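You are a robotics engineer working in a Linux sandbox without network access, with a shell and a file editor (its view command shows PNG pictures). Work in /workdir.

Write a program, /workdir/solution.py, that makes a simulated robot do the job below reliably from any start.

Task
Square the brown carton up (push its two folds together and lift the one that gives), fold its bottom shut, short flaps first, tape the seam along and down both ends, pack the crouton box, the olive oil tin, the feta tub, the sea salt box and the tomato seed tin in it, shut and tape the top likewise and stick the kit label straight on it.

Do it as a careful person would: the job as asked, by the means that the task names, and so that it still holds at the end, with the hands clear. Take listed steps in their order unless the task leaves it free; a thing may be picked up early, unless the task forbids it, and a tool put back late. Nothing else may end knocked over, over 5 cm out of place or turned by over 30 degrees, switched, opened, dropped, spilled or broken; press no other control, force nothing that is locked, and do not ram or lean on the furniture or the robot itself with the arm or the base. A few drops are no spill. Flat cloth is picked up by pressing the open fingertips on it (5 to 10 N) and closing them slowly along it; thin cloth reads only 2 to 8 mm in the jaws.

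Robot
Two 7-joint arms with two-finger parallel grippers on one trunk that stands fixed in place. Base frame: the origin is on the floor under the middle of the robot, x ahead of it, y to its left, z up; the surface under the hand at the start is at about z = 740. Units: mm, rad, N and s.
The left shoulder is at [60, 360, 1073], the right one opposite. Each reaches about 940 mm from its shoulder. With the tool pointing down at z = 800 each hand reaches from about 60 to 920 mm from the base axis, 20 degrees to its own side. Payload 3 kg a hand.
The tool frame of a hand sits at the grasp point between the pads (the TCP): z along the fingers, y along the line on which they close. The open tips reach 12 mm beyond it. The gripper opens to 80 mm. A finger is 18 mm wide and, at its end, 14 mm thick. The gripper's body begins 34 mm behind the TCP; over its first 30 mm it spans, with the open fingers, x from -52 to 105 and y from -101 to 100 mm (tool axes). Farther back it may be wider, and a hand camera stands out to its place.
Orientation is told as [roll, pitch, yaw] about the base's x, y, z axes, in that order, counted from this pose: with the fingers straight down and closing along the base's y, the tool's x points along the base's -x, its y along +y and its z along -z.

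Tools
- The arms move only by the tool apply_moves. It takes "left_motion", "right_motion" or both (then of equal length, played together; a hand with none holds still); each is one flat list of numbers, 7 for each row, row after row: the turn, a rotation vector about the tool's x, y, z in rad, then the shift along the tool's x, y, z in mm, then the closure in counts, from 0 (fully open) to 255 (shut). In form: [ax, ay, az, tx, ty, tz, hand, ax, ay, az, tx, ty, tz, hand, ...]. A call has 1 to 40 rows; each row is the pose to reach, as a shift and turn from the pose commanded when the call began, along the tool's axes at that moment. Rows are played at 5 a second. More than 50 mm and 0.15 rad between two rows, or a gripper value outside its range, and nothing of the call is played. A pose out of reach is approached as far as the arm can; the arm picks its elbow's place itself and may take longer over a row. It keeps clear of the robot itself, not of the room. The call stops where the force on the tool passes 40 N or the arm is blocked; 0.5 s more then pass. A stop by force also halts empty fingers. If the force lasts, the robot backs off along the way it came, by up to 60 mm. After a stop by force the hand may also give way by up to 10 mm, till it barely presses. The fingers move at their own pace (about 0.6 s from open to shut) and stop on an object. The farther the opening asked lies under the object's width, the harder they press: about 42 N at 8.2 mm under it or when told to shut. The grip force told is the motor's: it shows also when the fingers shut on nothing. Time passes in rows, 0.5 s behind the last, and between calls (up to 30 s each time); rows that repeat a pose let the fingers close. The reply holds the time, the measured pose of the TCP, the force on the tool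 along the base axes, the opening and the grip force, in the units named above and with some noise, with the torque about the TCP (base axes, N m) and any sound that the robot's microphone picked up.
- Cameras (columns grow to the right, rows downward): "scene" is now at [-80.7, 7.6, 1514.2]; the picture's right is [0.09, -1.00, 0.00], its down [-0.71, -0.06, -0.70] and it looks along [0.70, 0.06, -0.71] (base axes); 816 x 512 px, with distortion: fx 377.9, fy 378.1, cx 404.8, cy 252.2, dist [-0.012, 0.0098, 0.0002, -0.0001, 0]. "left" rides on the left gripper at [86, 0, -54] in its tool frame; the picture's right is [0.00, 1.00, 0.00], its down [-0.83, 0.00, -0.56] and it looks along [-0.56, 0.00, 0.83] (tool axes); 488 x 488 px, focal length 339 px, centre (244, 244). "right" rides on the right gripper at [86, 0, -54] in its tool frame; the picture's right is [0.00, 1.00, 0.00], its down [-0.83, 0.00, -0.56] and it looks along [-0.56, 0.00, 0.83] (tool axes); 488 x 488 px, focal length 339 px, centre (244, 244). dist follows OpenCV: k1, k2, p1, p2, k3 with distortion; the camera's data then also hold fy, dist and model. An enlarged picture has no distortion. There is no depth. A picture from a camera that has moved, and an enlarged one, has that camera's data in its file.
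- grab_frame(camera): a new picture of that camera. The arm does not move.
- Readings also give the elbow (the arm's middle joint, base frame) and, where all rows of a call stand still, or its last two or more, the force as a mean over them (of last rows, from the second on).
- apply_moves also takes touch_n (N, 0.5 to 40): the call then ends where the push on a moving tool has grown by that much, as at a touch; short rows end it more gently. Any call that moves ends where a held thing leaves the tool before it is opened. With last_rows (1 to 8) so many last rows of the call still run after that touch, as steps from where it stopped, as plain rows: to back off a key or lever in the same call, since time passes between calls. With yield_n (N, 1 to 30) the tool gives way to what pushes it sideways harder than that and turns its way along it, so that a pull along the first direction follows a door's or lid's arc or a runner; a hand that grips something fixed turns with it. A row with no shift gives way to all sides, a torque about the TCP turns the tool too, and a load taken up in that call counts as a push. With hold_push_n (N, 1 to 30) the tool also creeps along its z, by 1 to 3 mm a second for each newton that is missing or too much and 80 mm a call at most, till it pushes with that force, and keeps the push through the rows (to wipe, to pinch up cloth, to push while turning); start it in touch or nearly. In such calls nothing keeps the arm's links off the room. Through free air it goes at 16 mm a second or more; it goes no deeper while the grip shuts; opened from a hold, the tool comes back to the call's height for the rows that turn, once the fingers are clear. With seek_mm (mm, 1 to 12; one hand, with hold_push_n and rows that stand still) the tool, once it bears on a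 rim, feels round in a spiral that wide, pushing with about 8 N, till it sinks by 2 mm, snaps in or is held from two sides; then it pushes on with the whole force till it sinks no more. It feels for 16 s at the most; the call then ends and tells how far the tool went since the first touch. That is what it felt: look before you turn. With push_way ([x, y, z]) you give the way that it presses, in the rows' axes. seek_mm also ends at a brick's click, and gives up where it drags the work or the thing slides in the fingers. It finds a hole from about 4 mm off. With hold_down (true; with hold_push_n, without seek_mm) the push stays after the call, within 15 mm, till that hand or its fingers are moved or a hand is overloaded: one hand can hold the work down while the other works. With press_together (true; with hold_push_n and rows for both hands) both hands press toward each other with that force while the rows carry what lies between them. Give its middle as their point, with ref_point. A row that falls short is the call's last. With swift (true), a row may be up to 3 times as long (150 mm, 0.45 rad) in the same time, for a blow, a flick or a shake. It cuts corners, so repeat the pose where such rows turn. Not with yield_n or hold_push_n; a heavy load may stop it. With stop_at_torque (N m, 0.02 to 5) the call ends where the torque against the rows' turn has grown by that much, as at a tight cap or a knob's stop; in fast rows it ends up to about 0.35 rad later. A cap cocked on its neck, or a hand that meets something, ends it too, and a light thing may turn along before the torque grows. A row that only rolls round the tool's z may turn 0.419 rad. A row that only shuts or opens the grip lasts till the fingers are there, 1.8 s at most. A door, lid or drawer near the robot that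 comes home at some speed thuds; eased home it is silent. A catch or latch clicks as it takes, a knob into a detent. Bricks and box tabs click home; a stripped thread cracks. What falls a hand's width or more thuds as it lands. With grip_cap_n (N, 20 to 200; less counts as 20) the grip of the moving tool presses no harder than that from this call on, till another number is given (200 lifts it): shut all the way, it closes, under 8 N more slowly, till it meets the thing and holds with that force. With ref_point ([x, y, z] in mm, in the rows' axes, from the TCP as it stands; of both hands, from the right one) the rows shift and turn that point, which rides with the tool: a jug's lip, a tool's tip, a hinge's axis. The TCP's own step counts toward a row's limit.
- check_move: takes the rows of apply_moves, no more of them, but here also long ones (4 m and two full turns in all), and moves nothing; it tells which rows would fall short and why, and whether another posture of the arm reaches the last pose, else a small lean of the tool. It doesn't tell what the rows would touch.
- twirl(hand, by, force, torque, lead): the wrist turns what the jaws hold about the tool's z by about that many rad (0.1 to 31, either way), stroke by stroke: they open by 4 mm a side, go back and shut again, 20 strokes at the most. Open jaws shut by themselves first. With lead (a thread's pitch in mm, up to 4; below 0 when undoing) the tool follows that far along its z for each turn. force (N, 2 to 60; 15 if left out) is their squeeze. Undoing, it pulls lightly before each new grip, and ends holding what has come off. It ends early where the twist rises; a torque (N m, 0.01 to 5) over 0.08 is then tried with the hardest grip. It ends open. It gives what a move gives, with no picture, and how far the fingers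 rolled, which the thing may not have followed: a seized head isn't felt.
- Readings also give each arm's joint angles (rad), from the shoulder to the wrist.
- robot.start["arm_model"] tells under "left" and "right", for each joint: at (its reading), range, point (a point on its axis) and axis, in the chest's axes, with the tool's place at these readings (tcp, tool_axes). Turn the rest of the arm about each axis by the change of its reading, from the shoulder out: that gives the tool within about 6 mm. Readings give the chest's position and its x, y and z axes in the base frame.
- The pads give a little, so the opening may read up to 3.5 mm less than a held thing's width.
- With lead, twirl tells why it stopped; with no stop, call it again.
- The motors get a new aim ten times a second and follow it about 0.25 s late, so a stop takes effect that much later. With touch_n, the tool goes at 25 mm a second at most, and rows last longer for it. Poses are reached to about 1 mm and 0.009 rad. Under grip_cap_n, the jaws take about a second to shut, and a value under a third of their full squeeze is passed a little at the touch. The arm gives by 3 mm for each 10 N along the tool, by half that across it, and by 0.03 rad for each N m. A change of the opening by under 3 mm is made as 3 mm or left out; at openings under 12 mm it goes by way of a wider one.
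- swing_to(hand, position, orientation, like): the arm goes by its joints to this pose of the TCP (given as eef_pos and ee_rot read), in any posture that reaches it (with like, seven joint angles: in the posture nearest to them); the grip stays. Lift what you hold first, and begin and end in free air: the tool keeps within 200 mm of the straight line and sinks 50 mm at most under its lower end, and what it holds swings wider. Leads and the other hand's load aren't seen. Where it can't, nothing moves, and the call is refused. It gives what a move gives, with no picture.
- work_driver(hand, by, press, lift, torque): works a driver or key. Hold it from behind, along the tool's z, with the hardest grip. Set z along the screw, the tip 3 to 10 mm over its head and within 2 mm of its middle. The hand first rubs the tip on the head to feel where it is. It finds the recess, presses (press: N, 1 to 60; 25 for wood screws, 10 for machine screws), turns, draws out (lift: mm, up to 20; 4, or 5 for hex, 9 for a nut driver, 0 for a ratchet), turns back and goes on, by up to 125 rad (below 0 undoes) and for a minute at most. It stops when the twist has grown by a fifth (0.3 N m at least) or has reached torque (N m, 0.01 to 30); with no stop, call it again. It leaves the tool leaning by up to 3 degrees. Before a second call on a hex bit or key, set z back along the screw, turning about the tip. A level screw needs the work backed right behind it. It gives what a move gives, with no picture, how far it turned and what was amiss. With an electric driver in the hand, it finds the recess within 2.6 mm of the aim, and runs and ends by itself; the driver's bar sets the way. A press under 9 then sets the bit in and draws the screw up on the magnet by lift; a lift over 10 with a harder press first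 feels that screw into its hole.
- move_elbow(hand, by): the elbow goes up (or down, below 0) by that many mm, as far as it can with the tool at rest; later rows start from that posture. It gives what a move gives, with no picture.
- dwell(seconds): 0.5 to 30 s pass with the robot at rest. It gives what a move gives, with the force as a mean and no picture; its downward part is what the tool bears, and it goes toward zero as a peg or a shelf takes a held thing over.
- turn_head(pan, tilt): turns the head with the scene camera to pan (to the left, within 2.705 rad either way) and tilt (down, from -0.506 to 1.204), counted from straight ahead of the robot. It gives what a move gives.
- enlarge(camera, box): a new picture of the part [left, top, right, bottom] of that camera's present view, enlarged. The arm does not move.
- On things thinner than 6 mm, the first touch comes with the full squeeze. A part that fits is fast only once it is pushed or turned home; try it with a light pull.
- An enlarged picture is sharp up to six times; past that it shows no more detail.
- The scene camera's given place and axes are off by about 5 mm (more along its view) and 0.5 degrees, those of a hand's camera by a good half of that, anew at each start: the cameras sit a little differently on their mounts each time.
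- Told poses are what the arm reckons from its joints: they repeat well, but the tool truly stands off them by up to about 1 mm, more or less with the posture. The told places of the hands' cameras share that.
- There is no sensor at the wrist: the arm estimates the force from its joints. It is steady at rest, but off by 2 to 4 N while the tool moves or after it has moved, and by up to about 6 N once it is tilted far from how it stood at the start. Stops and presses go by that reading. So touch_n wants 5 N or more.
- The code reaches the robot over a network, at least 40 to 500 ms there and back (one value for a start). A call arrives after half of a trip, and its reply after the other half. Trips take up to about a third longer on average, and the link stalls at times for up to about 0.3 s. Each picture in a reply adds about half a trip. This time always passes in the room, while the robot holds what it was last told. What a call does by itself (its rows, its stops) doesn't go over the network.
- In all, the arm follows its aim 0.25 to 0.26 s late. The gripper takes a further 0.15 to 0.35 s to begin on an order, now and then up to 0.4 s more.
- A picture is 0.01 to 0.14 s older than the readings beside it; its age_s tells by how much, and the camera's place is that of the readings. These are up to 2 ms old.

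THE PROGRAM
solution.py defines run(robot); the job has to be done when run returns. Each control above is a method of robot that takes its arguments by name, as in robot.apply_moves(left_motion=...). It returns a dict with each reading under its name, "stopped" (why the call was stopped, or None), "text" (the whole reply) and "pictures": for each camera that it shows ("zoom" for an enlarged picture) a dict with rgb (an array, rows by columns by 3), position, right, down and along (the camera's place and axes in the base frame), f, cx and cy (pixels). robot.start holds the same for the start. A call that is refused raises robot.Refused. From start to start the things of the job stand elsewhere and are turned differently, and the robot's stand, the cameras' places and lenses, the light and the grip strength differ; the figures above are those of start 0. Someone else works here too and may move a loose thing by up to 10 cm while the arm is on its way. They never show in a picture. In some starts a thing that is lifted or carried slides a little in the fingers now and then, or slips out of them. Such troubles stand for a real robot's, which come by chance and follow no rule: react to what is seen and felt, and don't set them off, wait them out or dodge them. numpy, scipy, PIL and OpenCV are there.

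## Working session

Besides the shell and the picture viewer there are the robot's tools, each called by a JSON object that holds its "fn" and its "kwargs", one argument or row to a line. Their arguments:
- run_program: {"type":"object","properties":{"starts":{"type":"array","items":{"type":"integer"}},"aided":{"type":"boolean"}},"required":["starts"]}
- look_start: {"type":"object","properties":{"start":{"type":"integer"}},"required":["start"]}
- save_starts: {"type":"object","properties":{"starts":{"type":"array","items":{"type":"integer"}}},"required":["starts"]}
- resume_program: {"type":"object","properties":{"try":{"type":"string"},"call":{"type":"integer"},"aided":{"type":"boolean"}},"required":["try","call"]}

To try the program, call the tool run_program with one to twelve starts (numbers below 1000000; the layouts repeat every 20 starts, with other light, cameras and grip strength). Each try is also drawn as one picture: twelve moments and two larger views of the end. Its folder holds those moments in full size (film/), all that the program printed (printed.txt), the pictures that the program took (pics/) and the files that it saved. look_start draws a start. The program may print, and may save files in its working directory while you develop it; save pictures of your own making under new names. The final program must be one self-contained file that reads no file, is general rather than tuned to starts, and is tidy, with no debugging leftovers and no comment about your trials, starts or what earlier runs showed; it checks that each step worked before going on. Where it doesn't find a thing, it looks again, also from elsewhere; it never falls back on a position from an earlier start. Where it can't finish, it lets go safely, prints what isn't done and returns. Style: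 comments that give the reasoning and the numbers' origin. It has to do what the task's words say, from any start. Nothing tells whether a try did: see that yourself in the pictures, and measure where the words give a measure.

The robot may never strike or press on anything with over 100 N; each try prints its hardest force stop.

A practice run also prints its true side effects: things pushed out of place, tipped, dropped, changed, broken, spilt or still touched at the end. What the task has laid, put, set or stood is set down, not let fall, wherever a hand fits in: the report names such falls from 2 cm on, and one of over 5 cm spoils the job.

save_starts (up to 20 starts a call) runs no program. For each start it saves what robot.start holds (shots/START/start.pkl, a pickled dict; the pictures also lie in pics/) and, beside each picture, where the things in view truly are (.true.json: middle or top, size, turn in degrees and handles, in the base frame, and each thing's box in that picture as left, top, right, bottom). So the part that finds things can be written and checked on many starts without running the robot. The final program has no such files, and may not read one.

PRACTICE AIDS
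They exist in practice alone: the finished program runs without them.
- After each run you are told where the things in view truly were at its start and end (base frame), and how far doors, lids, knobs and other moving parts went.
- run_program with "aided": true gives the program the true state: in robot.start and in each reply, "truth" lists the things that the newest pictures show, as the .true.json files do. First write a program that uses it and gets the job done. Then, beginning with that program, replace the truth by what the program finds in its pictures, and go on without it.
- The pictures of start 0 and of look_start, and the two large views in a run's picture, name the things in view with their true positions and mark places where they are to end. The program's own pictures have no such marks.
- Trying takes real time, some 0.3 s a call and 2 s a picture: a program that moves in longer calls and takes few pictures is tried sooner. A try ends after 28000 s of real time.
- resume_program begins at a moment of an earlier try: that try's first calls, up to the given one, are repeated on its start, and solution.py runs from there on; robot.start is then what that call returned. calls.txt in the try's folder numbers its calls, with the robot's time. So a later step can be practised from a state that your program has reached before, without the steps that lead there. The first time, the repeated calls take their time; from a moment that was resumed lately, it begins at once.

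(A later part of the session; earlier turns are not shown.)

View /tmp/m0.png

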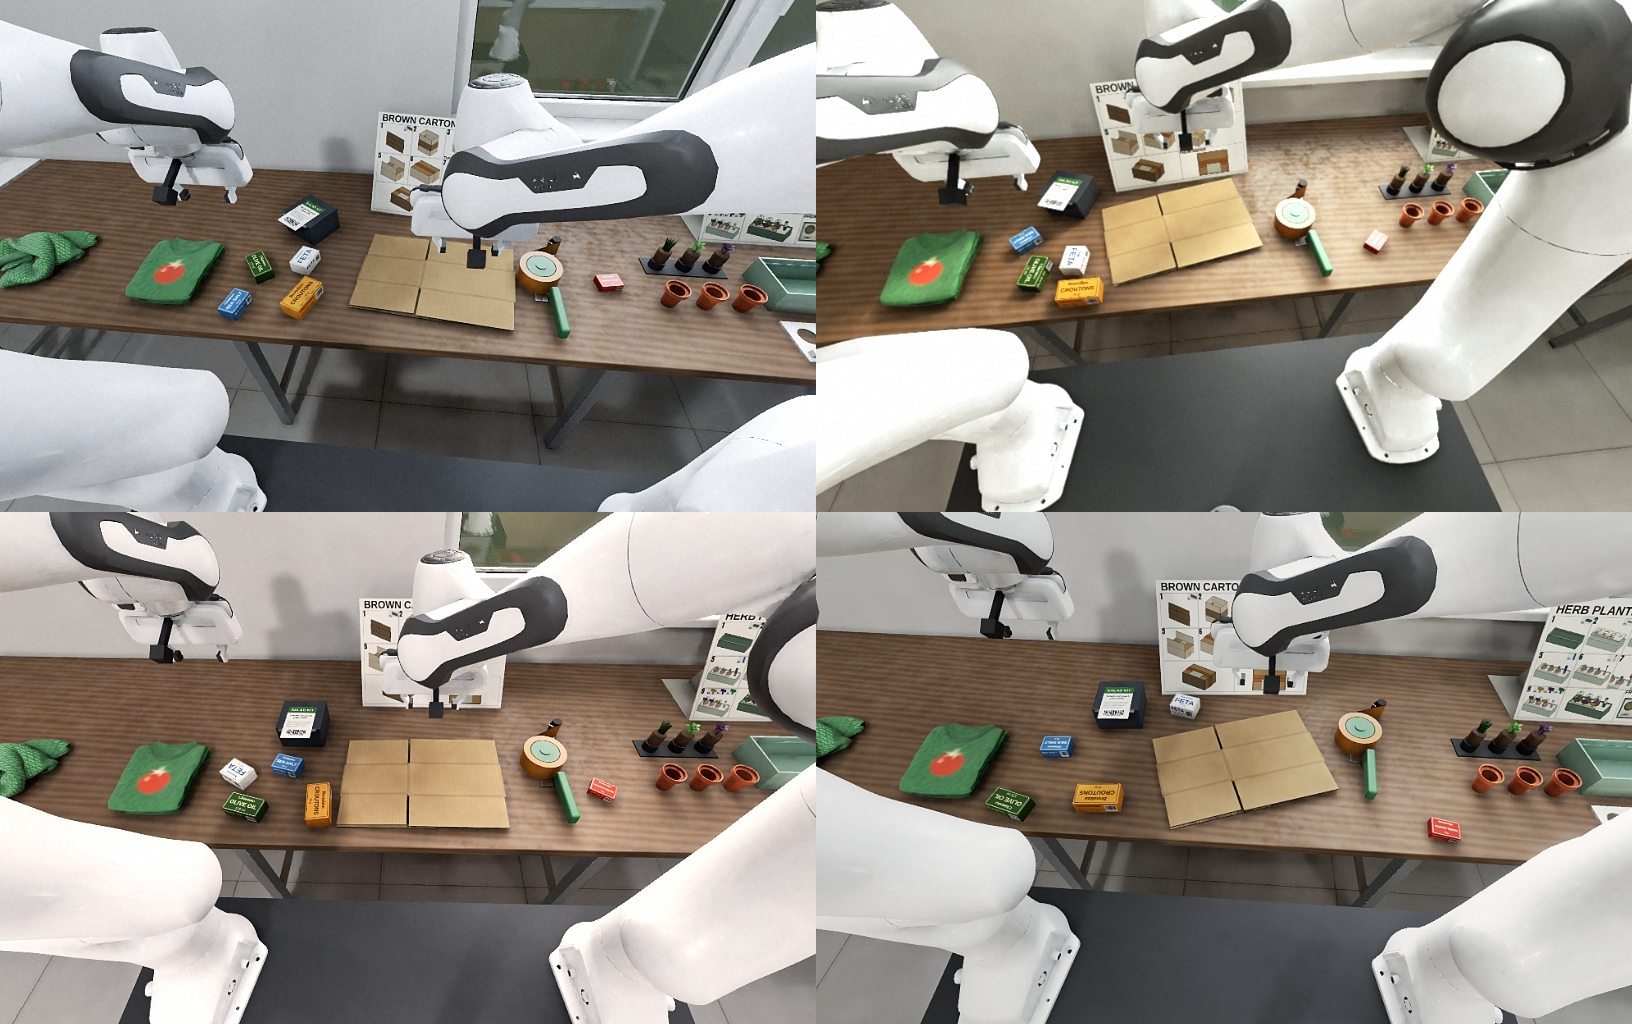

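View /tmp/m2.png

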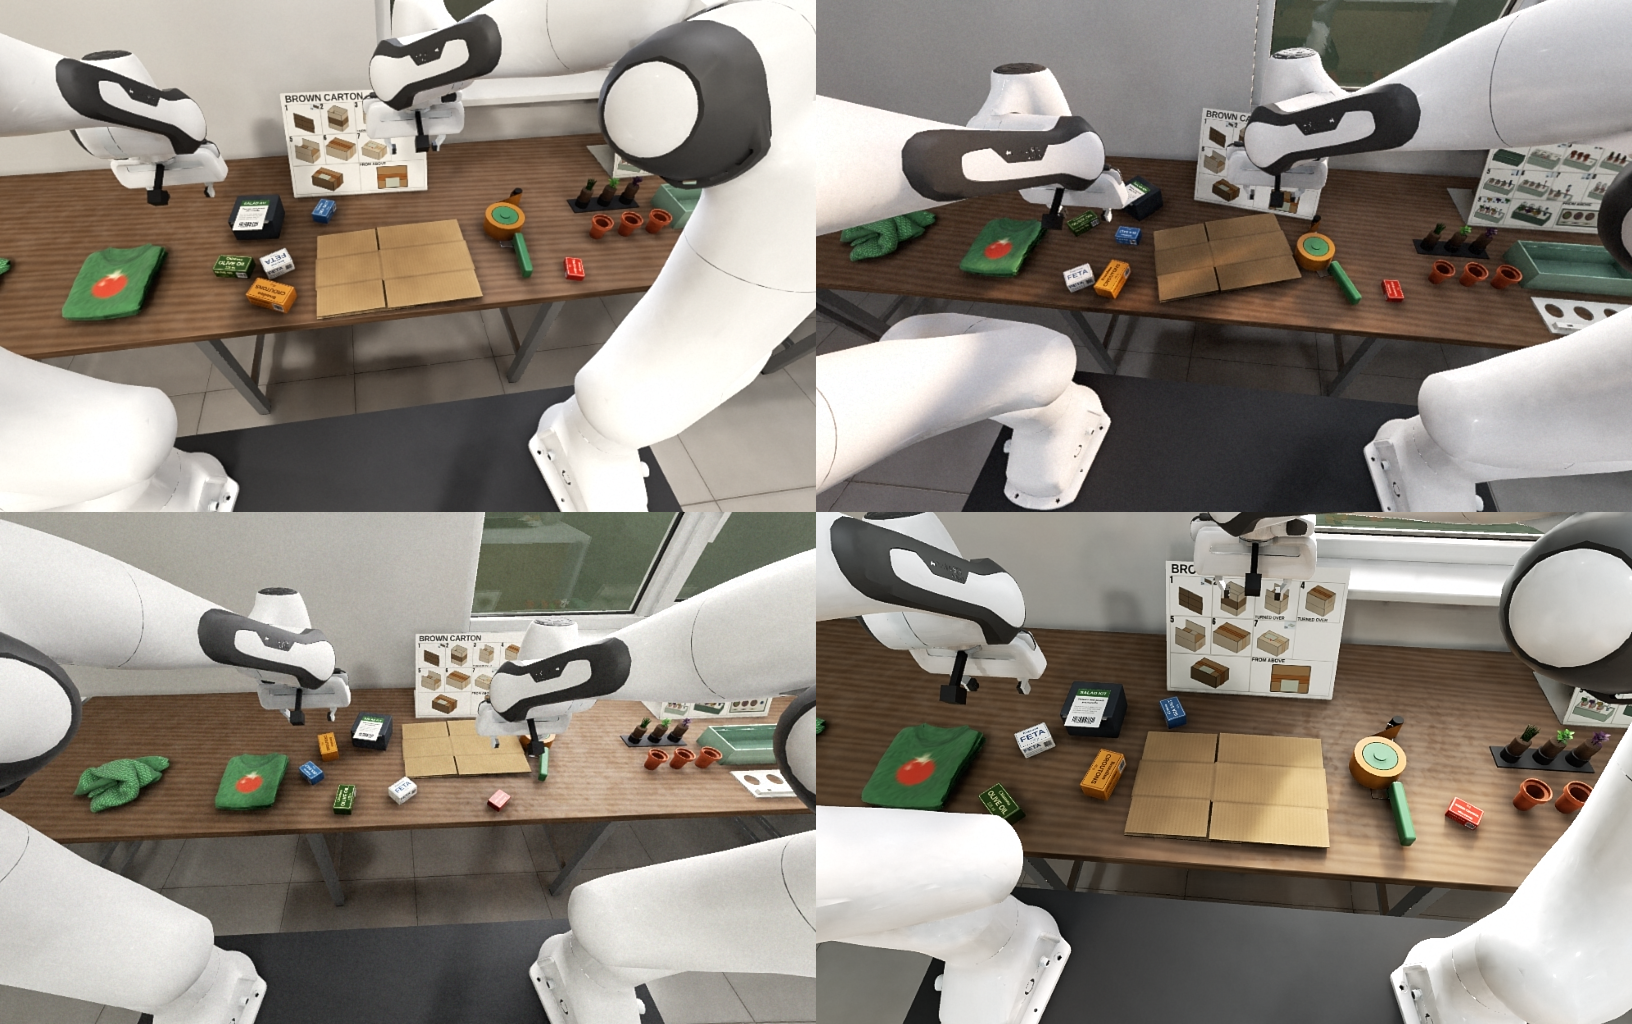

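View /tmp/m4.png

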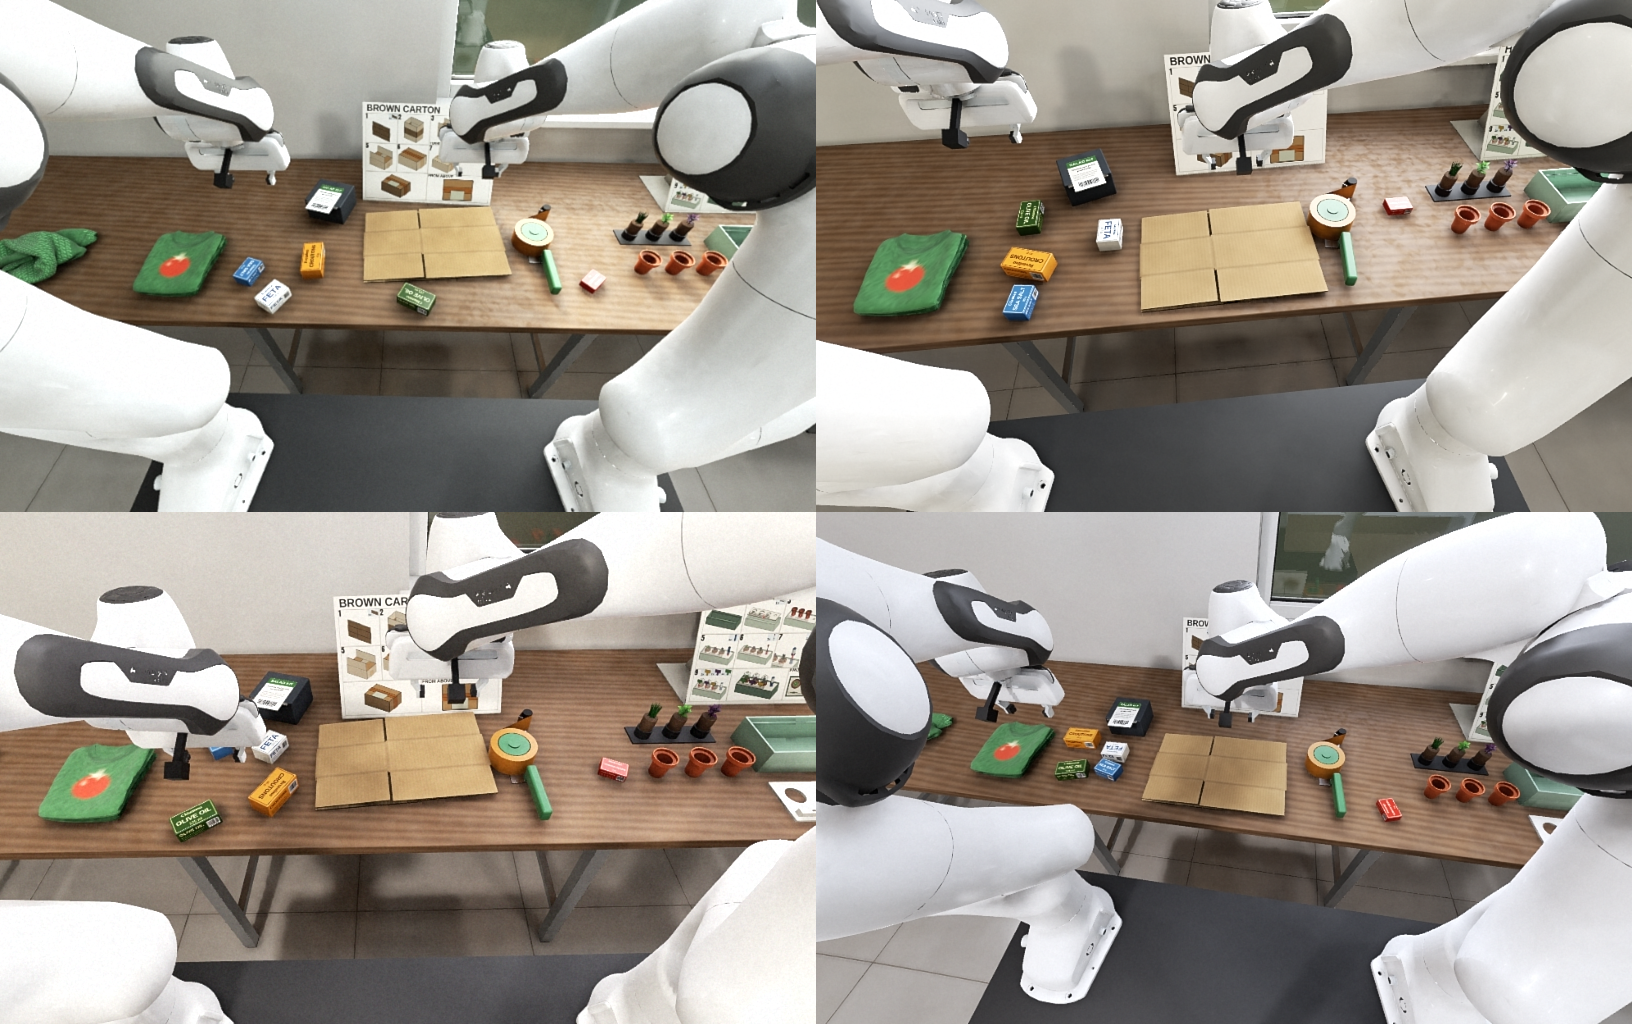

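```bash
mkdir -p /workdir/dev; cd /workdir; cat > dev/lib0.py <<'EOF'
import numpy as np, cv2, json, pickle
from scipy.spatial.transform import Rotation as Rot, Slerp
R0=np.diag([-1.,1,-1])
def rpy2R(r): return Rot.from_euler('xyz',r).as_matrix()@R0
def R2rpy(R): return Rot.from_matrix(R@R0).as_euler('xyz')
def Rz(a): return Rot.from_rotvec([0,0,a]).as_matrix()
def Rx(a): return Rot.from_rotvec([a,0,0]).as_matrix()
def Ry(a): return Rot.from_rotvec([0,a,0]).as_matrix()
def unit(v): v=np.asarray(v,float); return v/np.linalg.norm(v)
def frame(z,x):
    z=unit(z); x=np.asarray(x,float); x=unit(x-z*(x@z)); return np.c_[x,np.cross(z,x),z]
rad=np.radians
class B:
    def __init__(s,robot):
        s.r=robot; s.last=robot.start; s.cmd={}; s.g={}
        for h in ('left','right'):
            s.cmd[h]=s.pose(h); s.g[h]=0 if s.last[h+'_opening']>78 else 255
        s.n=0
    def pose(s,h): return np.array(s.last[h+'_eef_pos'],float), rpy2R(s.last[h+'_ee_rot'])
    def F(s,h): return np.array(s.last[h+'_ft_force'])
    def rows(s,h,poses):
        p0,Rc=s.cmd[h]; out=[]
        for p,R,g in poses:
            out+=list(Rot.from_matrix(Rc.T@R).as_rotvec())+list(Rc.T@(p-p0))+[g]
        return [float(v) for v in out]
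    def play(s,paths,**kw):
        n=len(next(iter(paths.values())))
        for i in range(0,n,40):
            a={h+'_motion':s.rows(h,P[i:i+40]) for h,P in paths.items()}
            s.last=s.r.apply_moves(**a,**kw)
            for h,P in paths.items():
                p,R,g=P[i:i+40][-1]; s.cmd[h]=(p,R); s.g[h]=g
            if s.last['stopped']:
                print('STOP',s.last['stopped'])
                for h in paths: s.cmd[h]=s.pose(h)
                break
        return s.last
    def go(s,step=45,astep=0.14,hold=0,left=None,right=None,**kw):
        T={h:t for h,t in (('left',left),('right',right)) if t is not None}
        n=1; TT={}
        for h,t in T.items():
            p=np.array(t[0],float) if t[0] is not None else s.cmd[h][0]
            R=t[1] if len(t)>1 and t[1] is not None else s.cmd[h][1]
            g=t[2] if len(t)>2 else s.g[h]
            TT[h]=(p,R,g)
            rv=Rot.from_matrix(s.cmd[h][1].T@R).as_rotvec()
            n=max(n,int(np.ceil(np.linalg.norm(p-s.cmd[h][0])/step)),int(np.ceil(np.linalg.norm(rv)/astep)))
        paths={}
        for h,(p,R,g) in TT.items():
            p0,Rc=s.cmd[h]; rv=Rot.from_matrix(Rc.T@R).as_rotvec()
            paths[h]=[(p0+(p-p0)*k/n,Rc@Rot.from_rotvec(rv*k/n).as_matrix(),g) for k in range(1,n+1)]+[(p,R,g)]*hold
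        return s.play(paths,**kw)
    def swing(s,h,p,R,like=None):
        kw={} if like is None else dict(like=[float(v) for v in like])
        s.last=s.r.swing_to(hand=h,position=[float(v) for v in p],orientation=[float(v) for v in R2rpy(R)],**kw)
        s.cmd[h]=s.pose(h)
    def show(s,tag=''):
        L=s.last
        print(tag,'t',L['time'],*[f"{h[0]}: p{L[h+'_eef_pos']} F{L[h+'_ft_force']} o{L[h+'_opening']}" for h in ('left','right')])
    def pic(s,cam,name=None):
        r=s.r.grab_frame(camera=cam); p=r['pictures'][cam]
        if name: s.save(p,name)
        return p
    def zoom(s,cam,box,name=None):
        r=s.r.enlarge(camera=cam,box=[int(v) for v in box]); p=r['pictures']['zoom']
        if name: s.save(p,name)
        return p
    def save(s,p,name):
        cv2.imwrite(name+'.png',p['rgb'][...,::-1]); pickle.dump(p,open(name+'.pkl','wb'))
def proj(c,P):
    d=np.asarray(P,float)-np.array(c['position'])
    z=d@np.array(c['along'])
    return np.stack([c['cx']+c['f']*(d@np.array(c['right']))/z,c['cy']+c['f']*(d@np.array(c['down']))/z],-1)
def boxat(c,P,w,h=None):
    u=proj(c,P); h=h or w; H,W=c['rgb'].shape[:2]
    x=np.clip(u[0]-w/2,0,W-w); y=np.clip(u[1]-h/2,0,H-h)
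    return [x,y,x+w,y+h]
CAMP=np.array([86,0,-54.]); CAMZ=unit([-0.562,0,0.827])
def campose(eye,target,downhint):
    """tool pose with camera at eye looking at target"""
    z=unit(np.array(target,float)-eye); d=np.array(downhint,float); d=unit(d-z*(d@z)); r=np.cross(d,z)
    Ct=np.c_[[0,1,0],unit([-0.827,0,-0.562]),CAMZ]
    R=np.c_[r,d,z]@Ct.T
    return np.array(eye,float)-R@CAMP,R
def truth(r,name):
    T=r['truth']
    if isinstance(T,dict): T=T.get('things',T)
    for t in T:
        if t['name']==name: return t
EOF
cat > dev/e1.py <<'EOF'
def run(robot):
    b=B(robot)
    print([x for x in dir(robot) if not x.startswith('_')])
    r=b.go(left=([400,560,1100],R0),right=([400,-600,1100],R0))
    print(r['text']); print(r.keys(), r['pictures'].keys())
    c=b.pic('scene','scene')
    p=b.zoom('scene',boxat(c,[793,-110,873],200,150),'leaflet')
    print({k:v for k,v in p.items() if k!='rgb'},p['rgb'].shape)
    b.zoom('scene',boxat(c,[448,-406,769],150,150),'gun')
    b.zoom('scene',boxat(c,[580,250,777],100,100),'feeder')
    # leaflet from hand camera
    p,R=campose(np.array([430,-110,1080.]),[793,-110,880],[1,0,0.5])
    print(p,R2rpy(R))
    b.go(right=(p,R)); b.show()
    b.pic('right','leaf2')
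    for i,bx in enumerate([[0,100,244,344],[244,100,488,344],[0,200,244,444],[244,200,488,444]]): b.zoom('right',bx,f'leaf3_{i}')
    p,R=campose(np.array([448,-406,1080.]),[448,-406,740],[1,0,0])
    b.go(right=(p,R)); b.show()
    b.pic('right','gun_top')
    b.zoom('right',[70,70,418,418],'gun_topz')
    p,R=campose(np.array([448,-640,980.]),[448,-406,760],[0,1,0])
    b.go(right=(p,R)); b.show()
    b.zoom('right',[70,70,418,418],'gun_s1')
    b.go(right=([448,-400,1050],R0))
    p,R=campose(np.array([448,-170,980.]),[448,-406,760],[0,-1,0])
    b.go(right=(p,R)); b.show()
    b.zoom('right',[70,70,418,418],'gun_s2')
    p,R=campose(np.array([360,250,960.]),[560,250,800],[1,0,0])
    b.go(left=(p,R)); b.show()
    b.zoom('left',[100,100,388,388],'feed1')
    p,R=campose(np.array([540,450,940.]),[560,250,800],[0,-1,0])
    b.go(left=(p+[0,0,60],R));b.go(left=(p,R)); b.show()
    b.zoom('left',[100,100,388,388],'feed2')
EOF
cat dev/lib0.py dev/e1.py > solution.py
```

```text
(no output)
```

{"fn": "run_program", "kwargs": {
  "starts": [4],
  "aided": true
}}

```text
start 4: the program ran to its end; ended at 27 s after 24 calls; force stops 0; side effects: none; picture: runs/002_start4/film.png
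truly, at the start (base frame, mm): crouton box middle [308.0, 208.0, 760.0], turned 171.0 degrees; brown carton inside top [374.0, 5.0, 828.0], turned -90.0 degrees; olive oil tin middle [323.0, 390.0, 756.0], turned 52.0 degrees; feta tub middle [449.0, 220.0, 758.0], turned -157.0 degrees; sea salt box middle [461.0, 337.0, 756.0], turned -136.0 degrees; tomato seed tin middle [303.0, -574.0, 751.0], turned -4.0 degrees; kit label middle [554.0, 250.0, 815.0], turned -90.0 degrees; leaflet middle [793.0, -110.0, 873.0], turned -90.0 degrees; brown carton back top flap middle [513.0, -165.0, 752.0], turned to 0.0 degrees (shut 90.0, open 0.0); label feeder middle [580.0, 250.0, 777.0], turned -90.0 degrees; brown carton back wall middle [419.0, -165.0, 752.0], turned to 178.0 degrees (shut 90.0, open 0.0); brown carton front top flap middle [513.0, 5.0, 742.0], turned to 0.0 degrees (shut 90.0, open 0.0); brown carton left top flap middle [509.0, 40.0, 749.0], turned to 0.0 degrees (shut 90.0, open 0.0); brown carton left wall middle [419.0, 40.0, 749.0], turned to 2.0 degrees (shut 90.0, open 0.0); green tape gun middle [448.0, -406.0, 769.0], turned 2.0 degrees; brown carton back bottom flap middle [325.0, -165.0, 752.0], turned to 0.0 degrees (shut 90.0, open 0.0)
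truly, at the end (base frame, mm): brown carton middle [419.0, 5.0, 742.0], turned -90.0 degrees; crouton box middle [308.0, 208.0, 760.0], turned 171.0 degrees; brown carton inside top [374.0, 5.0, 828.0], turned -90.0 degrees; olive oil tin middle [323.0, 390.0, 756.0], turned 52.0 degrees; feta tub middle [449.0, 220.0, 758.0], turned -157.0 degrees; sea salt box middle [461.0, 337.0, 756.0], turned -136.0 degrees; tomato seed tin middle [303.0, -574.0, 751.0], turned -4.0 degrees; kit label middle [554.0, 250.0, 815.0], turned -90.0 degrees; label feeder middle [580.0, 250.0, 777.0], turned -90.0 degrees; brown carton back wall middle [419.0, -165.0, 752.0], turned to 178.0 degrees (shut 90.0, open 0.0); green tape gun middle [448.0, -406.0, 769.0], turned 2.0 degrees; brown carton back top flap middle [513.0, -165.0, 752.0], turned to 0.0 degrees (shut 90.0, open 0.0); brown carton back bottom flap middle [325.0, -165.0, 752.0], turned to 0.0 degrees (shut 90.0, open 0.0); folded green t-shirt middle [416.0, 585.0, 771.0], turned -89.0 degrees; folded green t-shirt middle [419.0, 589.0, 750.0], turned -91.0 degrees; brown carton front top flap middle [513.0, 5.0, 742.0], turned to 0.0 degrees (shut 90.0, open 0.0)
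truly, parts that move: brown carton back top flap turns from 90 (shut) to 0 (open) degrees: 0 at the start, 0 to 0 on the way, 0 at the end; brown carton back wall turns from 90 (shut) to 0 (open) degrees: 178 at the start, 178 to 178 on the way, 178 at the end; brown carton front top flap turns from 90 (shut) to 0 (open) degrees: 0 at the start, 0 to 0 on the way, 0 at the end; brown carton left top flap turns from 90 (shut) to 0 (open) degrees: 0 at the start, 0 to 0 on the way, 0 at the end; brown carton left wall turns from 90 (shut) to 0 (open) degrees: 2 at the start, 2 to 2 on the way, 2 at the end; brown carton back bottom flap turns from 90 (shut) to 0 (open) degrees: 0 at the start, 0 to 0 on the way, 0 at the end; brown carton right top flap turns from 90 (shut) to 0 (open) degrees: -0 at the start, -0 to -0 on the way, -0 at the end; brown carton right wall turns from 90 (shut) to 0 (open) degrees: 2 at the start, 2 to 2 on the way, 2 at the end
['Refused', 'start']
time: 3.0
left_eef_pos: [399.9, 560.4, 1100.4]
left_ee_rot: [-0.002, 0.0, 0.0]
left_ft_force: [1.9, 0.5, 0.6]
left_torque: [0.05, 0.31, -0.07]
left_opening: 79.9
left_finger_force: 0.1
left_joint angles: [-0.209, -0.517, -0.29, 2.487, -0.154, 1.157, -0.401]
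left_elbow: [-31.0, 365.0, 1387.1]
right_eef_pos: [399.6, -600.1, 1100.0]
right_ee_rot: [0.003, -0.002, 0.0]
right_ft_force: [0.1, 0.4, -1.9]
right_torque: [-0.12, -0.04, 0.13]
right_opening: 79.9
right_finger_force: 0.2
right_joint angles: [-0.152, -0.466, -0.419, 2.428, -0.197, 1.154, -0.45]
right_elbow: [-19.0, -382.0, 1389.0]
left joints allow a turn about the tool's z of: [4.014, -3.491]
right joints allow a turn about the tool's z of: [2.793, -3.84]
chest position: [-0.1, 0.0, 1073.0]
chest axes: [[1.0, 0.0, -0.0001], [0.0, 1.0, -0.0001], [0.0001, 0.0001, 1.0]]
head pan, tilt: [-0.169, 1.03]
dict_keys(['stopped', 'text', 'time', 'left_eef_pos', 'left_ee_rot', 'left_ft_force', 'left_torque', 'left_opening', 'left_finger_force', 'left_joint angles', 'left_elbow', 'right_eef_pos', 'right_ee_rot', 'right_ft_force', 'right_torque', 'right_opening', 'right_finger_force', 'right_joint angles', 'right_elbow', "left joints allow a turn about the tool's z of", "right joints allow a turn about the tool's z of", 'chest position', 'chest axes', 'head pan, tilt', 'truth', 'pictures']) dict_keys([])
{'position': array([ -95.3,  -11.8, 1495.8]), 'right': array([-0.1686, -0.9857,  0.    ]), 'down': array([-0.8448,  0.1445, -0.5152]), 'along': array([ 0.5078, -0.0869, -0.8571]), 'f': 1182.2, 'cx': 471.7, 'cy': 784.8, 'age_s': 0.026} (510, 816, 3)
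[ 531.13380026 -110.         1070.83733417] [ 0.         -0.47033423  0.        ]
 t 7.4 l: p[399.6, 560.0, 1100.4] F[0.4, -1.7, -0.3] o79.9 r: p[530.8, -111.2, 1070.9] F[0.6, 0.3, 0.8] o79.9
 t 10.9 l: p[399.6, 560.0, 1100.4] F[0.6, -0.7, 0.3] o79.9 r: p[488.5, -405.8, 986.8] F[0.9, -1.1, -0.4] o79.9
 t 14.3 l: p[399.7, 560.0, 1100.4] F[0.7, 0.5, 1.4] o79.9 r: p[447.6, -544.1, 945.5] F[-0.1, 1.4, -0.7] o79.9
 t 20.4 l: p[399.6, 559.9, 1100.5] F[2.4, 0.3, 0.7] o79.9 r: p[447.7, -265.2, 946.3] F[1.8, -1.2, -1.2] o79.9
 t 22.8 l: p[457.8, 250.3, 934.1] F[1.2, -0.4, 0.7] o79.9 r: p[447.9, -265.7, 946.2] F[1.7, 0.4, -1.2] o79.9
 t 26.9 l: p[542.6, 351.1, 920.5] F[-0.3, -1.8, 0.7] o79.9 r: p[447.4, -265.1, 946.5] F[0.1, 0.6, 0.1] o79.9
```

```bash
cd /workdir/runs/002_start4; ls . pics film; cat calls.txt | head -30
```

```text
.:
calls.txt
feed1.pkl
feed1.png
feed2.pkl
feed2.png
feeder.pkl
feeder.png
film
film.png
gun.pkl
gun.png
gun_s1.pkl
gun_s1.png
gun_s2.pkl
gun_s2.png
gun_top.pkl
gun_top.png
gun_topz.pkl
gun_topz.png
leaf2.pkl
leaf2.png
leaf3_0.pkl
leaf3_0.png
leaf3_1.pkl
leaf3_1.png
leaf3_2.pkl
leaf3_2.png
leaf3_3.pkl
leaf3_3.png
leaflet.pkl
leaflet.png
pics
printed.txt
scene.pkl
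scene.png
solution.py

film:
00_0s.png
01_0s.png
02_3s.png
03_3s.png
04_11s.png
05_11s.png
06_17s.png
07_17s.png
08_23s.png
09_23s.png
10_27s.png
11_27s.png

pics:
000_left.json
000_left.png
000_right.json
000_right.png
000_scene.json
000_scene.png
002_scene.json
002_scene.png
003_zoom.json
003_zoom.png
004_zoom.json
004_zoom.png
005_zoom.json
005_zoom.png
007_right.json
007_right.png
008_zoom.json
008_zoom.png
009_zoom.json
009_zoom.png
010_zoom.json
010_zoom.png
011_zoom.json
011_zoom.png
014_right.json
014_right.png
015_zoom.json
015_zoom.png
017_zoom.json
017_zoom.png
021_zoom.json
021_zoom.png
024_zoom.json
024_zoom.png
027_zoom.json
027_zoom.png
1 3.0 s apply_moves
2 3.1 s grab_frame
3 3.2 s enlarge
4 3.4 s enlarge
5 3.6 s enlarge
6 7.4 s apply_moves
7 7.4 s grab_frame
8 7.6 s enlarge
9 7.7 s enlarge
10 7.8 s enlarge
11 7.9 s enlarge
12 10.9 s apply_moves
13 11.0 s grab_frame
14 11.1 s enlarge
15 14.3 s apply_moves
16 14.4 s enlarge
17 17.4 s apply_moves
18 20.4 s apply_moves
19 20.5 s enlarge
20 22.8 s apply_moves
21 22.8 s enlarge
22 25.9 s apply_moves
23 26.9 s apply_moves
24 27.0 s enlarge
```

View /workdir/runs/002_start4/leaflet.png

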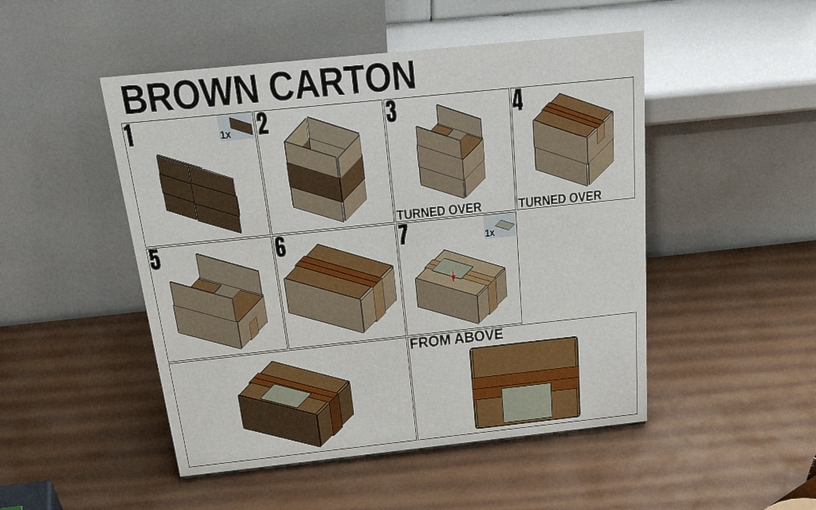

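```bash
cd /workdir; cat > dev/mont.py <<'EOF'
#!/usr/bin/env python3
"""mont.py out cols width files..."""
import sys,cv2,numpy as np,os
out,cols,w=sys.argv[1],int(sys.argv[2]),int(sys.argv[3])
ims=[]
for f in sys.argv[4:]:
    im=cv2.imread(f)
    if im is None: print('missing',f); continue
    im=cv2.resize(im,(w,int(im.shape[0]*w/im.shape[1])),interpolation=cv2.INTER_AREA if w<im.shape[1] else cv2.INTER_CUBIC)
    cv2.putText(im,os.path.basename(f)[:-4],(3,14),0,0.5,(0,0,0),3);cv2.putText(im,os.path.basename(f)[:-4],(3,14),0,0.5,(0,255,255),1)
    ims.append(im)
rows=[]
for i in range(0,len(ims),cols):
    r=ims[i:i+cols]; h=max(x.shape[0] for x in r)
    r=[np.pad(x,((0,h-x.shape[0]),(0,0),(0,0))) for x in r]+[np.zeros((h,w,3),np.uint8)]*(cols-len(r))
    rows.append(np.hstack(r))
cv2.imwrite(out,np.vstack(rows))
EOF
chmod +x dev/mont.py; cd runs/002_start4; ../../dev/mont.py /tmp/a.png 2 600 leaf3_*.png; ../../dev/mont.py /tmp/b.png 3 500 gun_topz.png gun_s1.png gun_s2.png gun.png feed1.png feed2.png
```

```text
(no output)
```

View /tmp/a.png

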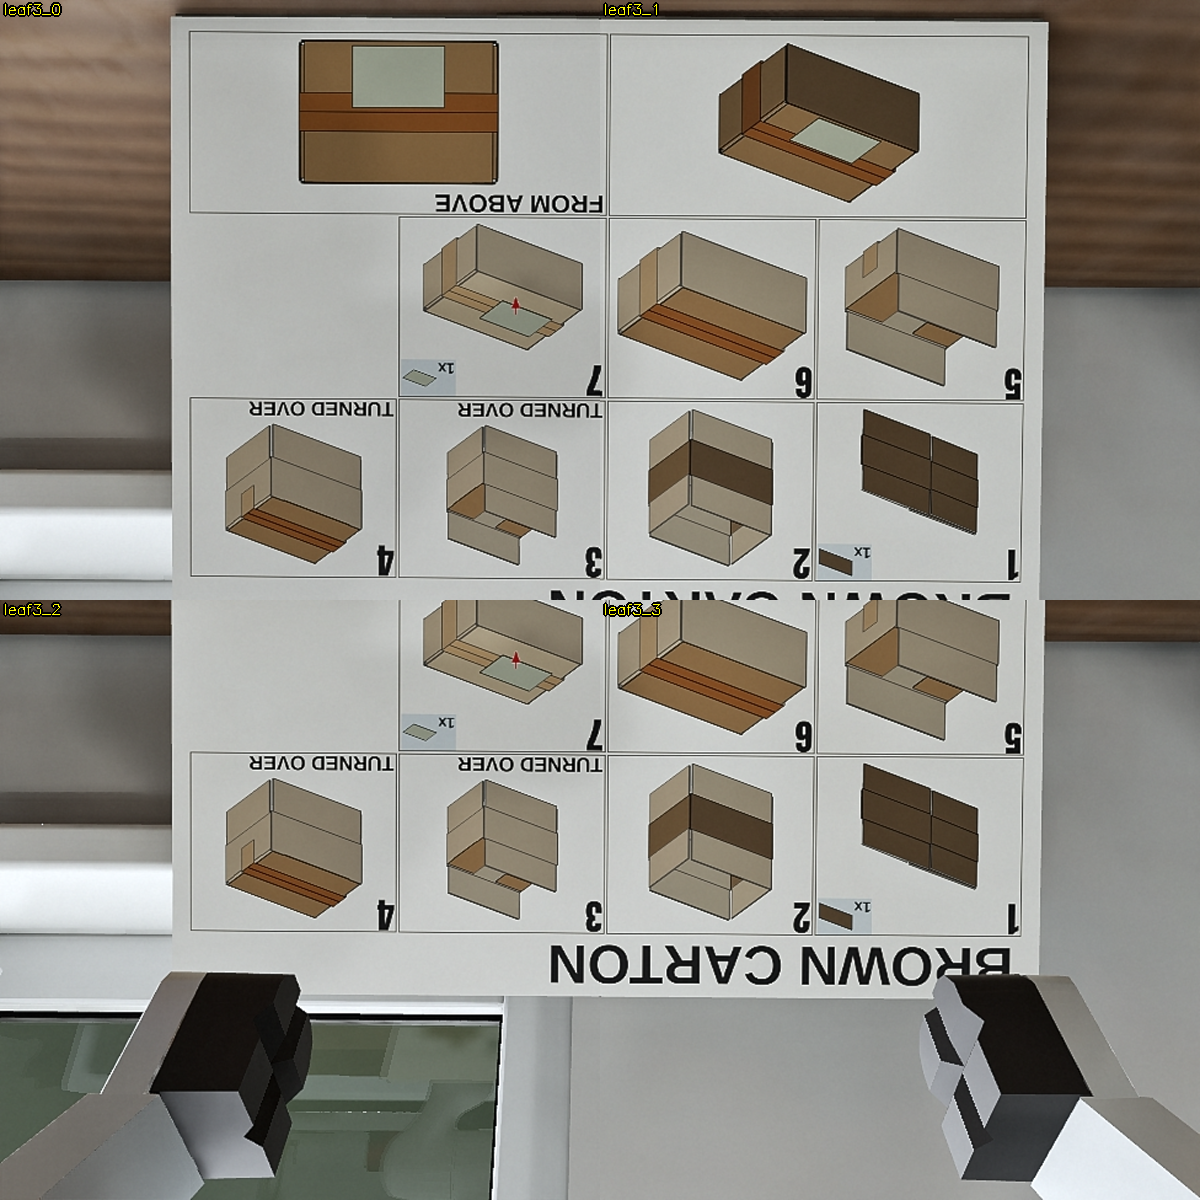

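View /tmp/b.png

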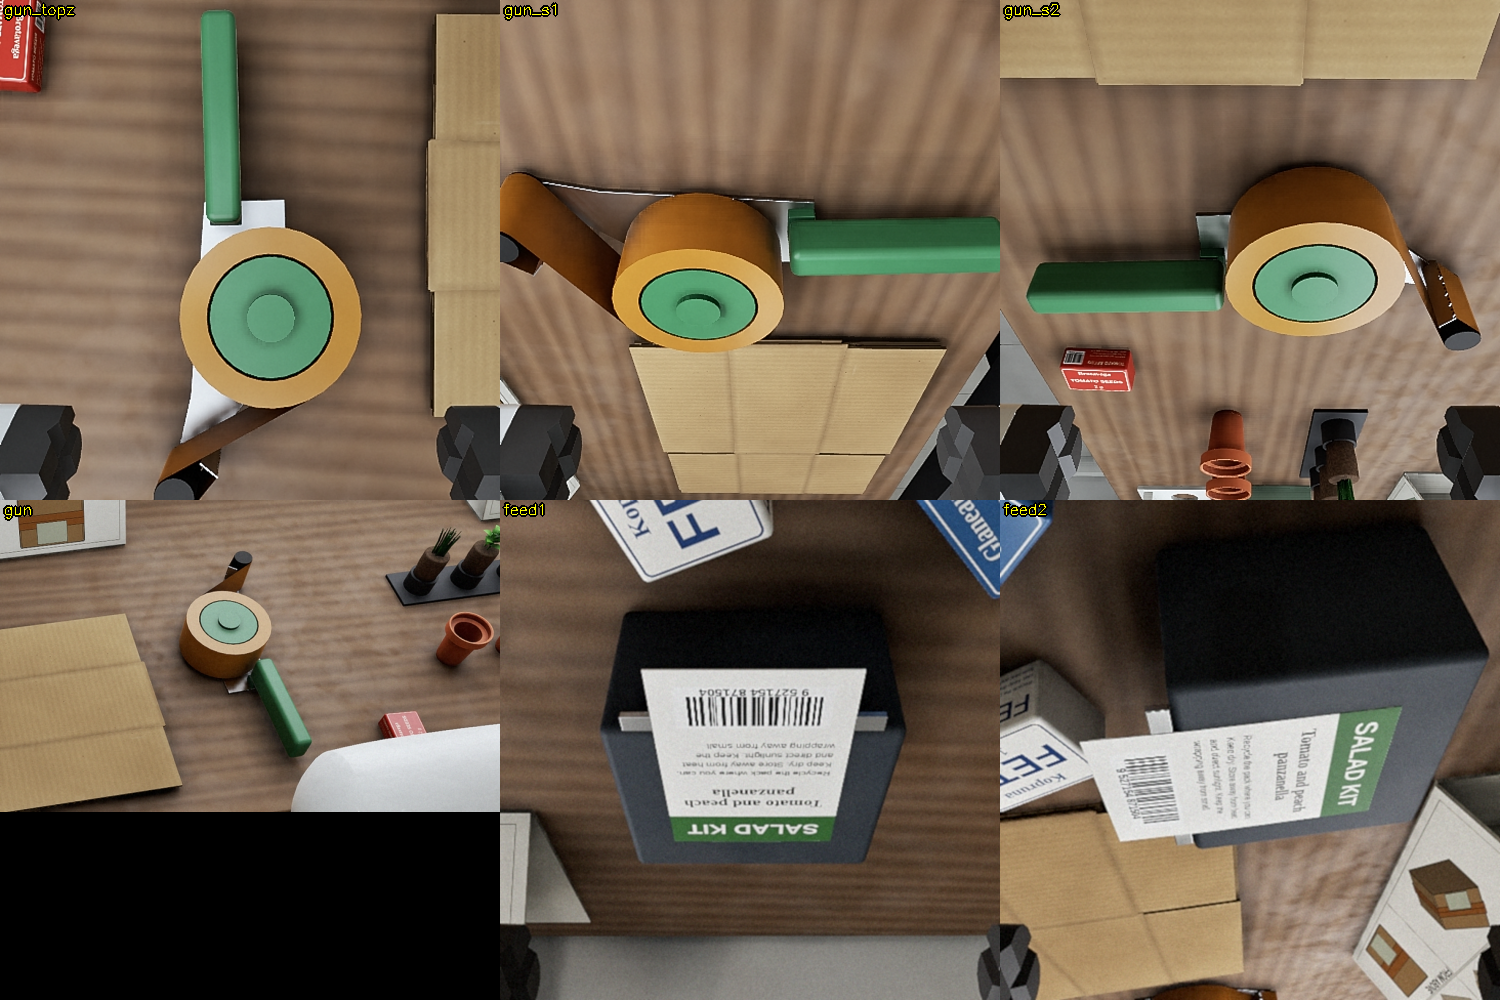

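```bash
cd /workdir; cat > dev/e2.py <<'EOF'
def run(robot):
    b=B(robot)
    r=b.go(left=([450,400,1050],R0),right=([450,-300,1050],R0))
    # look at the right hand with the left camera
    b.go(right=([480,-150,1000],R0,255))
    p,R=campose(np.array([480,230,1080.]),[480,-150,1070],[0,0,1])
    b.go(left=(p,R)); b.show()
    b.zoom('left',[94,74,394,374],'hand_y')
    b.go(right=(None,Rz(rad(90))@R0,0)); b.zoom('left',[94,74,394,374],'hand_x1')
    b.go(right=(None,Rz(rad(0))@R0,255))
    b.go(right=(None,Rz(rad(-90))@R0,255)); b.zoom('left',[94,74,394,374],'hand_x2')
    b.zoom('left',boxat(b.pic('left'),[480,-150,1010],90),'tip_x')
    b.go(right=(None,R0,255))
    b.zoom('left',boxat(b.pic('left'),[480,-150,1010],90),'tip_y')
    b.go(right=([480,-150,1050],Rx(rad(85))@R0,0)); b.zoom('left',[94,94,394,394],'hand_z')
    b.go(right=([480,-300,1050],R0,0),left=([450,400,1050],R0))
    N=np.array([575,-425,770.])
    for nm,e,dh in [('top',[575,-425,990],[1,0,0]),('s',[575,-260,920],[0,-1,0]),('s2',[575,-590,960],[0,1,0]),('f',[720,-400,960],[-1,0,0])]:
        p,R=campose(np.array(e,float),N,dh)
        try:
            b.go(right=([520,-400,1000],R0)); b.go(right=(p+[0,0,60],R)); b.go(right=(p,R)); b.show(nm)
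            b.zoom('right',[154,154,334,334],'nose_'+nm)
            b.go(right=(p+[0,0,60],R))
        except robot.Refused as ex: print(ex)
    b.go(right=([420,-300,1000],R0))
    p,R=campose(np.array([170,-250,880.]),[335,-270,745],[1,0,0])
    b.go(right=(p,R)); b.show()
    b.zoom('right',[154,154,334,334],'fold_r')
    p,R=campose(np.array([170,100,900.]),[335,90,745],[1,0,0])
    b.go(left=(p,R)); b.show()
    b.zoom('left',[154,154,334,334],'fold_l')
EOF
cat dev/lib0.py dev/e2.py > solution.py
```

```text
(no output)
```

{"fn": "run_program", "kwargs": {
  "starts": [4],
  "aided": true
}}

```text
start 4: the program ran to its end; ended at 71 s after 42 calls; force stops 0; side effects: none; picture: runs/003_start4/film.png
truly, at the start (base frame, mm): crouton box middle [308.0, 208.0, 760.0], turned 171.0 degrees; brown carton inside top [374.0, 5.0, 828.0], turned -90.0 degrees; olive oil tin middle [323.0, 390.0, 756.0], turned 52.0 degrees; feta tub middle [449.0, 220.0, 758.0], turned -157.0 degrees; sea salt box middle [461.0, 337.0, 756.0], turned -136.0 degrees; tomato seed tin middle [303.0, -574.0, 751.0], turned -4.0 degrees; kit label middle [554.0, 250.0, 815.0], turned -90.0 degrees; leaflet middle [793.0, -110.0, 873.0], turned -90.0 degrees; brown carton back top flap middle [513.0, -165.0, 752.0], turned to 0.0 degrees (shut 90.0, open 0.0); label feeder middle [580.0, 250.0, 777.0], turned -90.0 degrees; brown carton back wall middle [419.0, -165.0, 752.0], turned to 178.0 degrees (shut 90.0, open 0.0); brown carton front top flap middle [513.0, 5.0, 742.0], turned to 0.0 degrees (shut 90.0, open 0.0); brown carton left top flap middle [509.0, 40.0, 749.0], turned to 0.0 degrees (shut 90.0, open 0.0); brown carton left wall middle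 [419.0, 40.0, 749.0], turned to 2.0 degrees (shut 90.0, open 0.0); green tape gun middle [448.0, -406.0, 769.0], turned 2.0 degrees; brown carton back bottom flap middle [325.0, -165.0, 752.0], turned to 0.0 degrees (shut 90.0, open 0.0)
truly, at the end (base frame, mm): brown carton middle [419.0, 5.0, 742.0], turned -90.0 degrees; brown carton inside top [374.0, 5.0, 828.0], turned -90.0 degrees; sea salt box middle [461.0, 337.0, 756.0], turned -136.0 degrees; tomato seed tin middle [303.0, -574.0, 751.0], turned -4.0 degrees; kit label middle [554.0, 250.0, 815.0], turned -90.0 degrees; brown carton left bottom flap middle [329.0, 40.0, 749.0], turned to 0.0 degrees (shut 90.0, open 0.0); brown carton front bottom flap middle [325.0, 5.0, 742.0], turned to 0.0 degrees (shut 90.0, open 0.0); brown carton back bottom flap middle [325.0, -165.0, 752.0], turned to 0.0 degrees (shut 90.0, open 0.0); brown carton left wall middle [419.0, 40.0, 749.0], turned to 2.0 degrees (shut 90.0, open 0.0); brown carton back wall middle [419.0, -165.0, 752.0], turned to 178.0 degrees (shut 90.0, open 0.0); green tape gun middle [448.0, -406.0, 769.0], turned 2.0 degrees; brown carton back top flap middle [513.0, -165.0, 752.0], turned to 0.0 degrees (shut 90.0, open 0.0); brown carton left top flap middle [509.0, 40.0, 749.0], turned to 0.0 degrees (shut 90.0, open 0.0); brown carton front top flap middle [513.0, 5.0, 742.0], turned to 0.0 degrees (shut 90.0, open 0.0); label feeder middle [580.0, 250.0, 777.0], turned -90.0 degrees
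truly, parts that move: brown carton back top flap turns from 90 (shut) to 0 (open) degrees: 0 at the start, 0 to 0 on the way, 0 at the end; brown carton back wall turns from 90 (shut) to 0 (open) degrees: 178 at the start, 178 to 178 on the way, 178 at the end; brown carton front top flap turns from 90 (shut) to 0 (open) degrees: 0 at the start, 0 to 0 on the way, 0 at the end; brown carton left top flap turns from 90 (shut) to 0 (open) degrees: 0 at the start, 0 to 0 on the way, 0 at the end; brown carton left wall turns from 90 (shut) to 0 (open) degrees: 2 at the start, 2 to 2 on the way, 2 at the end; brown carton back bottom flap turns from 90 (shut) to 0 (open) degrees: 0 at the start, 0 to 0 on the way, 0 at the end; brown carton front bottom flap turns from 90 (shut) to 0 (open) degrees: 0 at the start, 0 to 0 on the way, 0 at the end; brown carton left bottom flap turns from 90 (shut) to 0 (open) degrees: 0 at the start, 0 to 0 on the way, 0 at the end
 t 8.9 l: p[479.9, 136.0, 1118.1] F[-2.6, -1.2, 0.5] o79.9 r: p[479.9, -150.3, 1000.2] F[1.2, -0.2, -0.2] o0.0
top t 32.3 l: p[449.9, 399.5, 1049.8] F[0.4, -0.4, 1.1] o79.9 r: p[616.2, -425.2, 897.5] F[0.5, 0.3, 0.4] o79.8
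s t 40.5 l: p[449.8, 399.5, 1049.9] F[-0.4, 0.6, 0.2] o79.9 r: p[575.1, -356.8, 888.3] F[0.0, 1.4, 1.0] o79.8
s2 t 48.5 l: p[449.9, 399.6, 1049.9] F[0.0, 0.7, 0.9] o79.9 r: p[575.3, -498.0, 916.9] F[-1.0, 0.1, -3.3] o79.8
f t 59.1 l: p[450.0, 399.5, 1049.8] F[0.3, -1.3, 1.0] o79.9 r: p[631.0, -406.2, 910.9] F[0.8, 0.6, -0.2] o79.8
 t 67.9 l: p[450.1, 399.4, 1049.8] F[1.0, -0.7, -0.1] o79.9 r: p[328.7, -271.9, 910.9] F[0.1, -0.2, 0.7] o79.8
 t 70.8 l: p[265.3, 97.6, 866.1] F[0.8, -0.8, 1.7] o79.9 r: p[328.4, -271.8, 911.0] F[1.5, 0.2, 0.2] o79.8
```

```bash
cd /workdir/runs/003*; ../../dev/mont.py /tmp/a.png 3 500 hand_*.png tip_*.png; ../../dev/mont.py /tmp/b.png 3 500 nose*.png fold*.png
```

```text
(no output)
```

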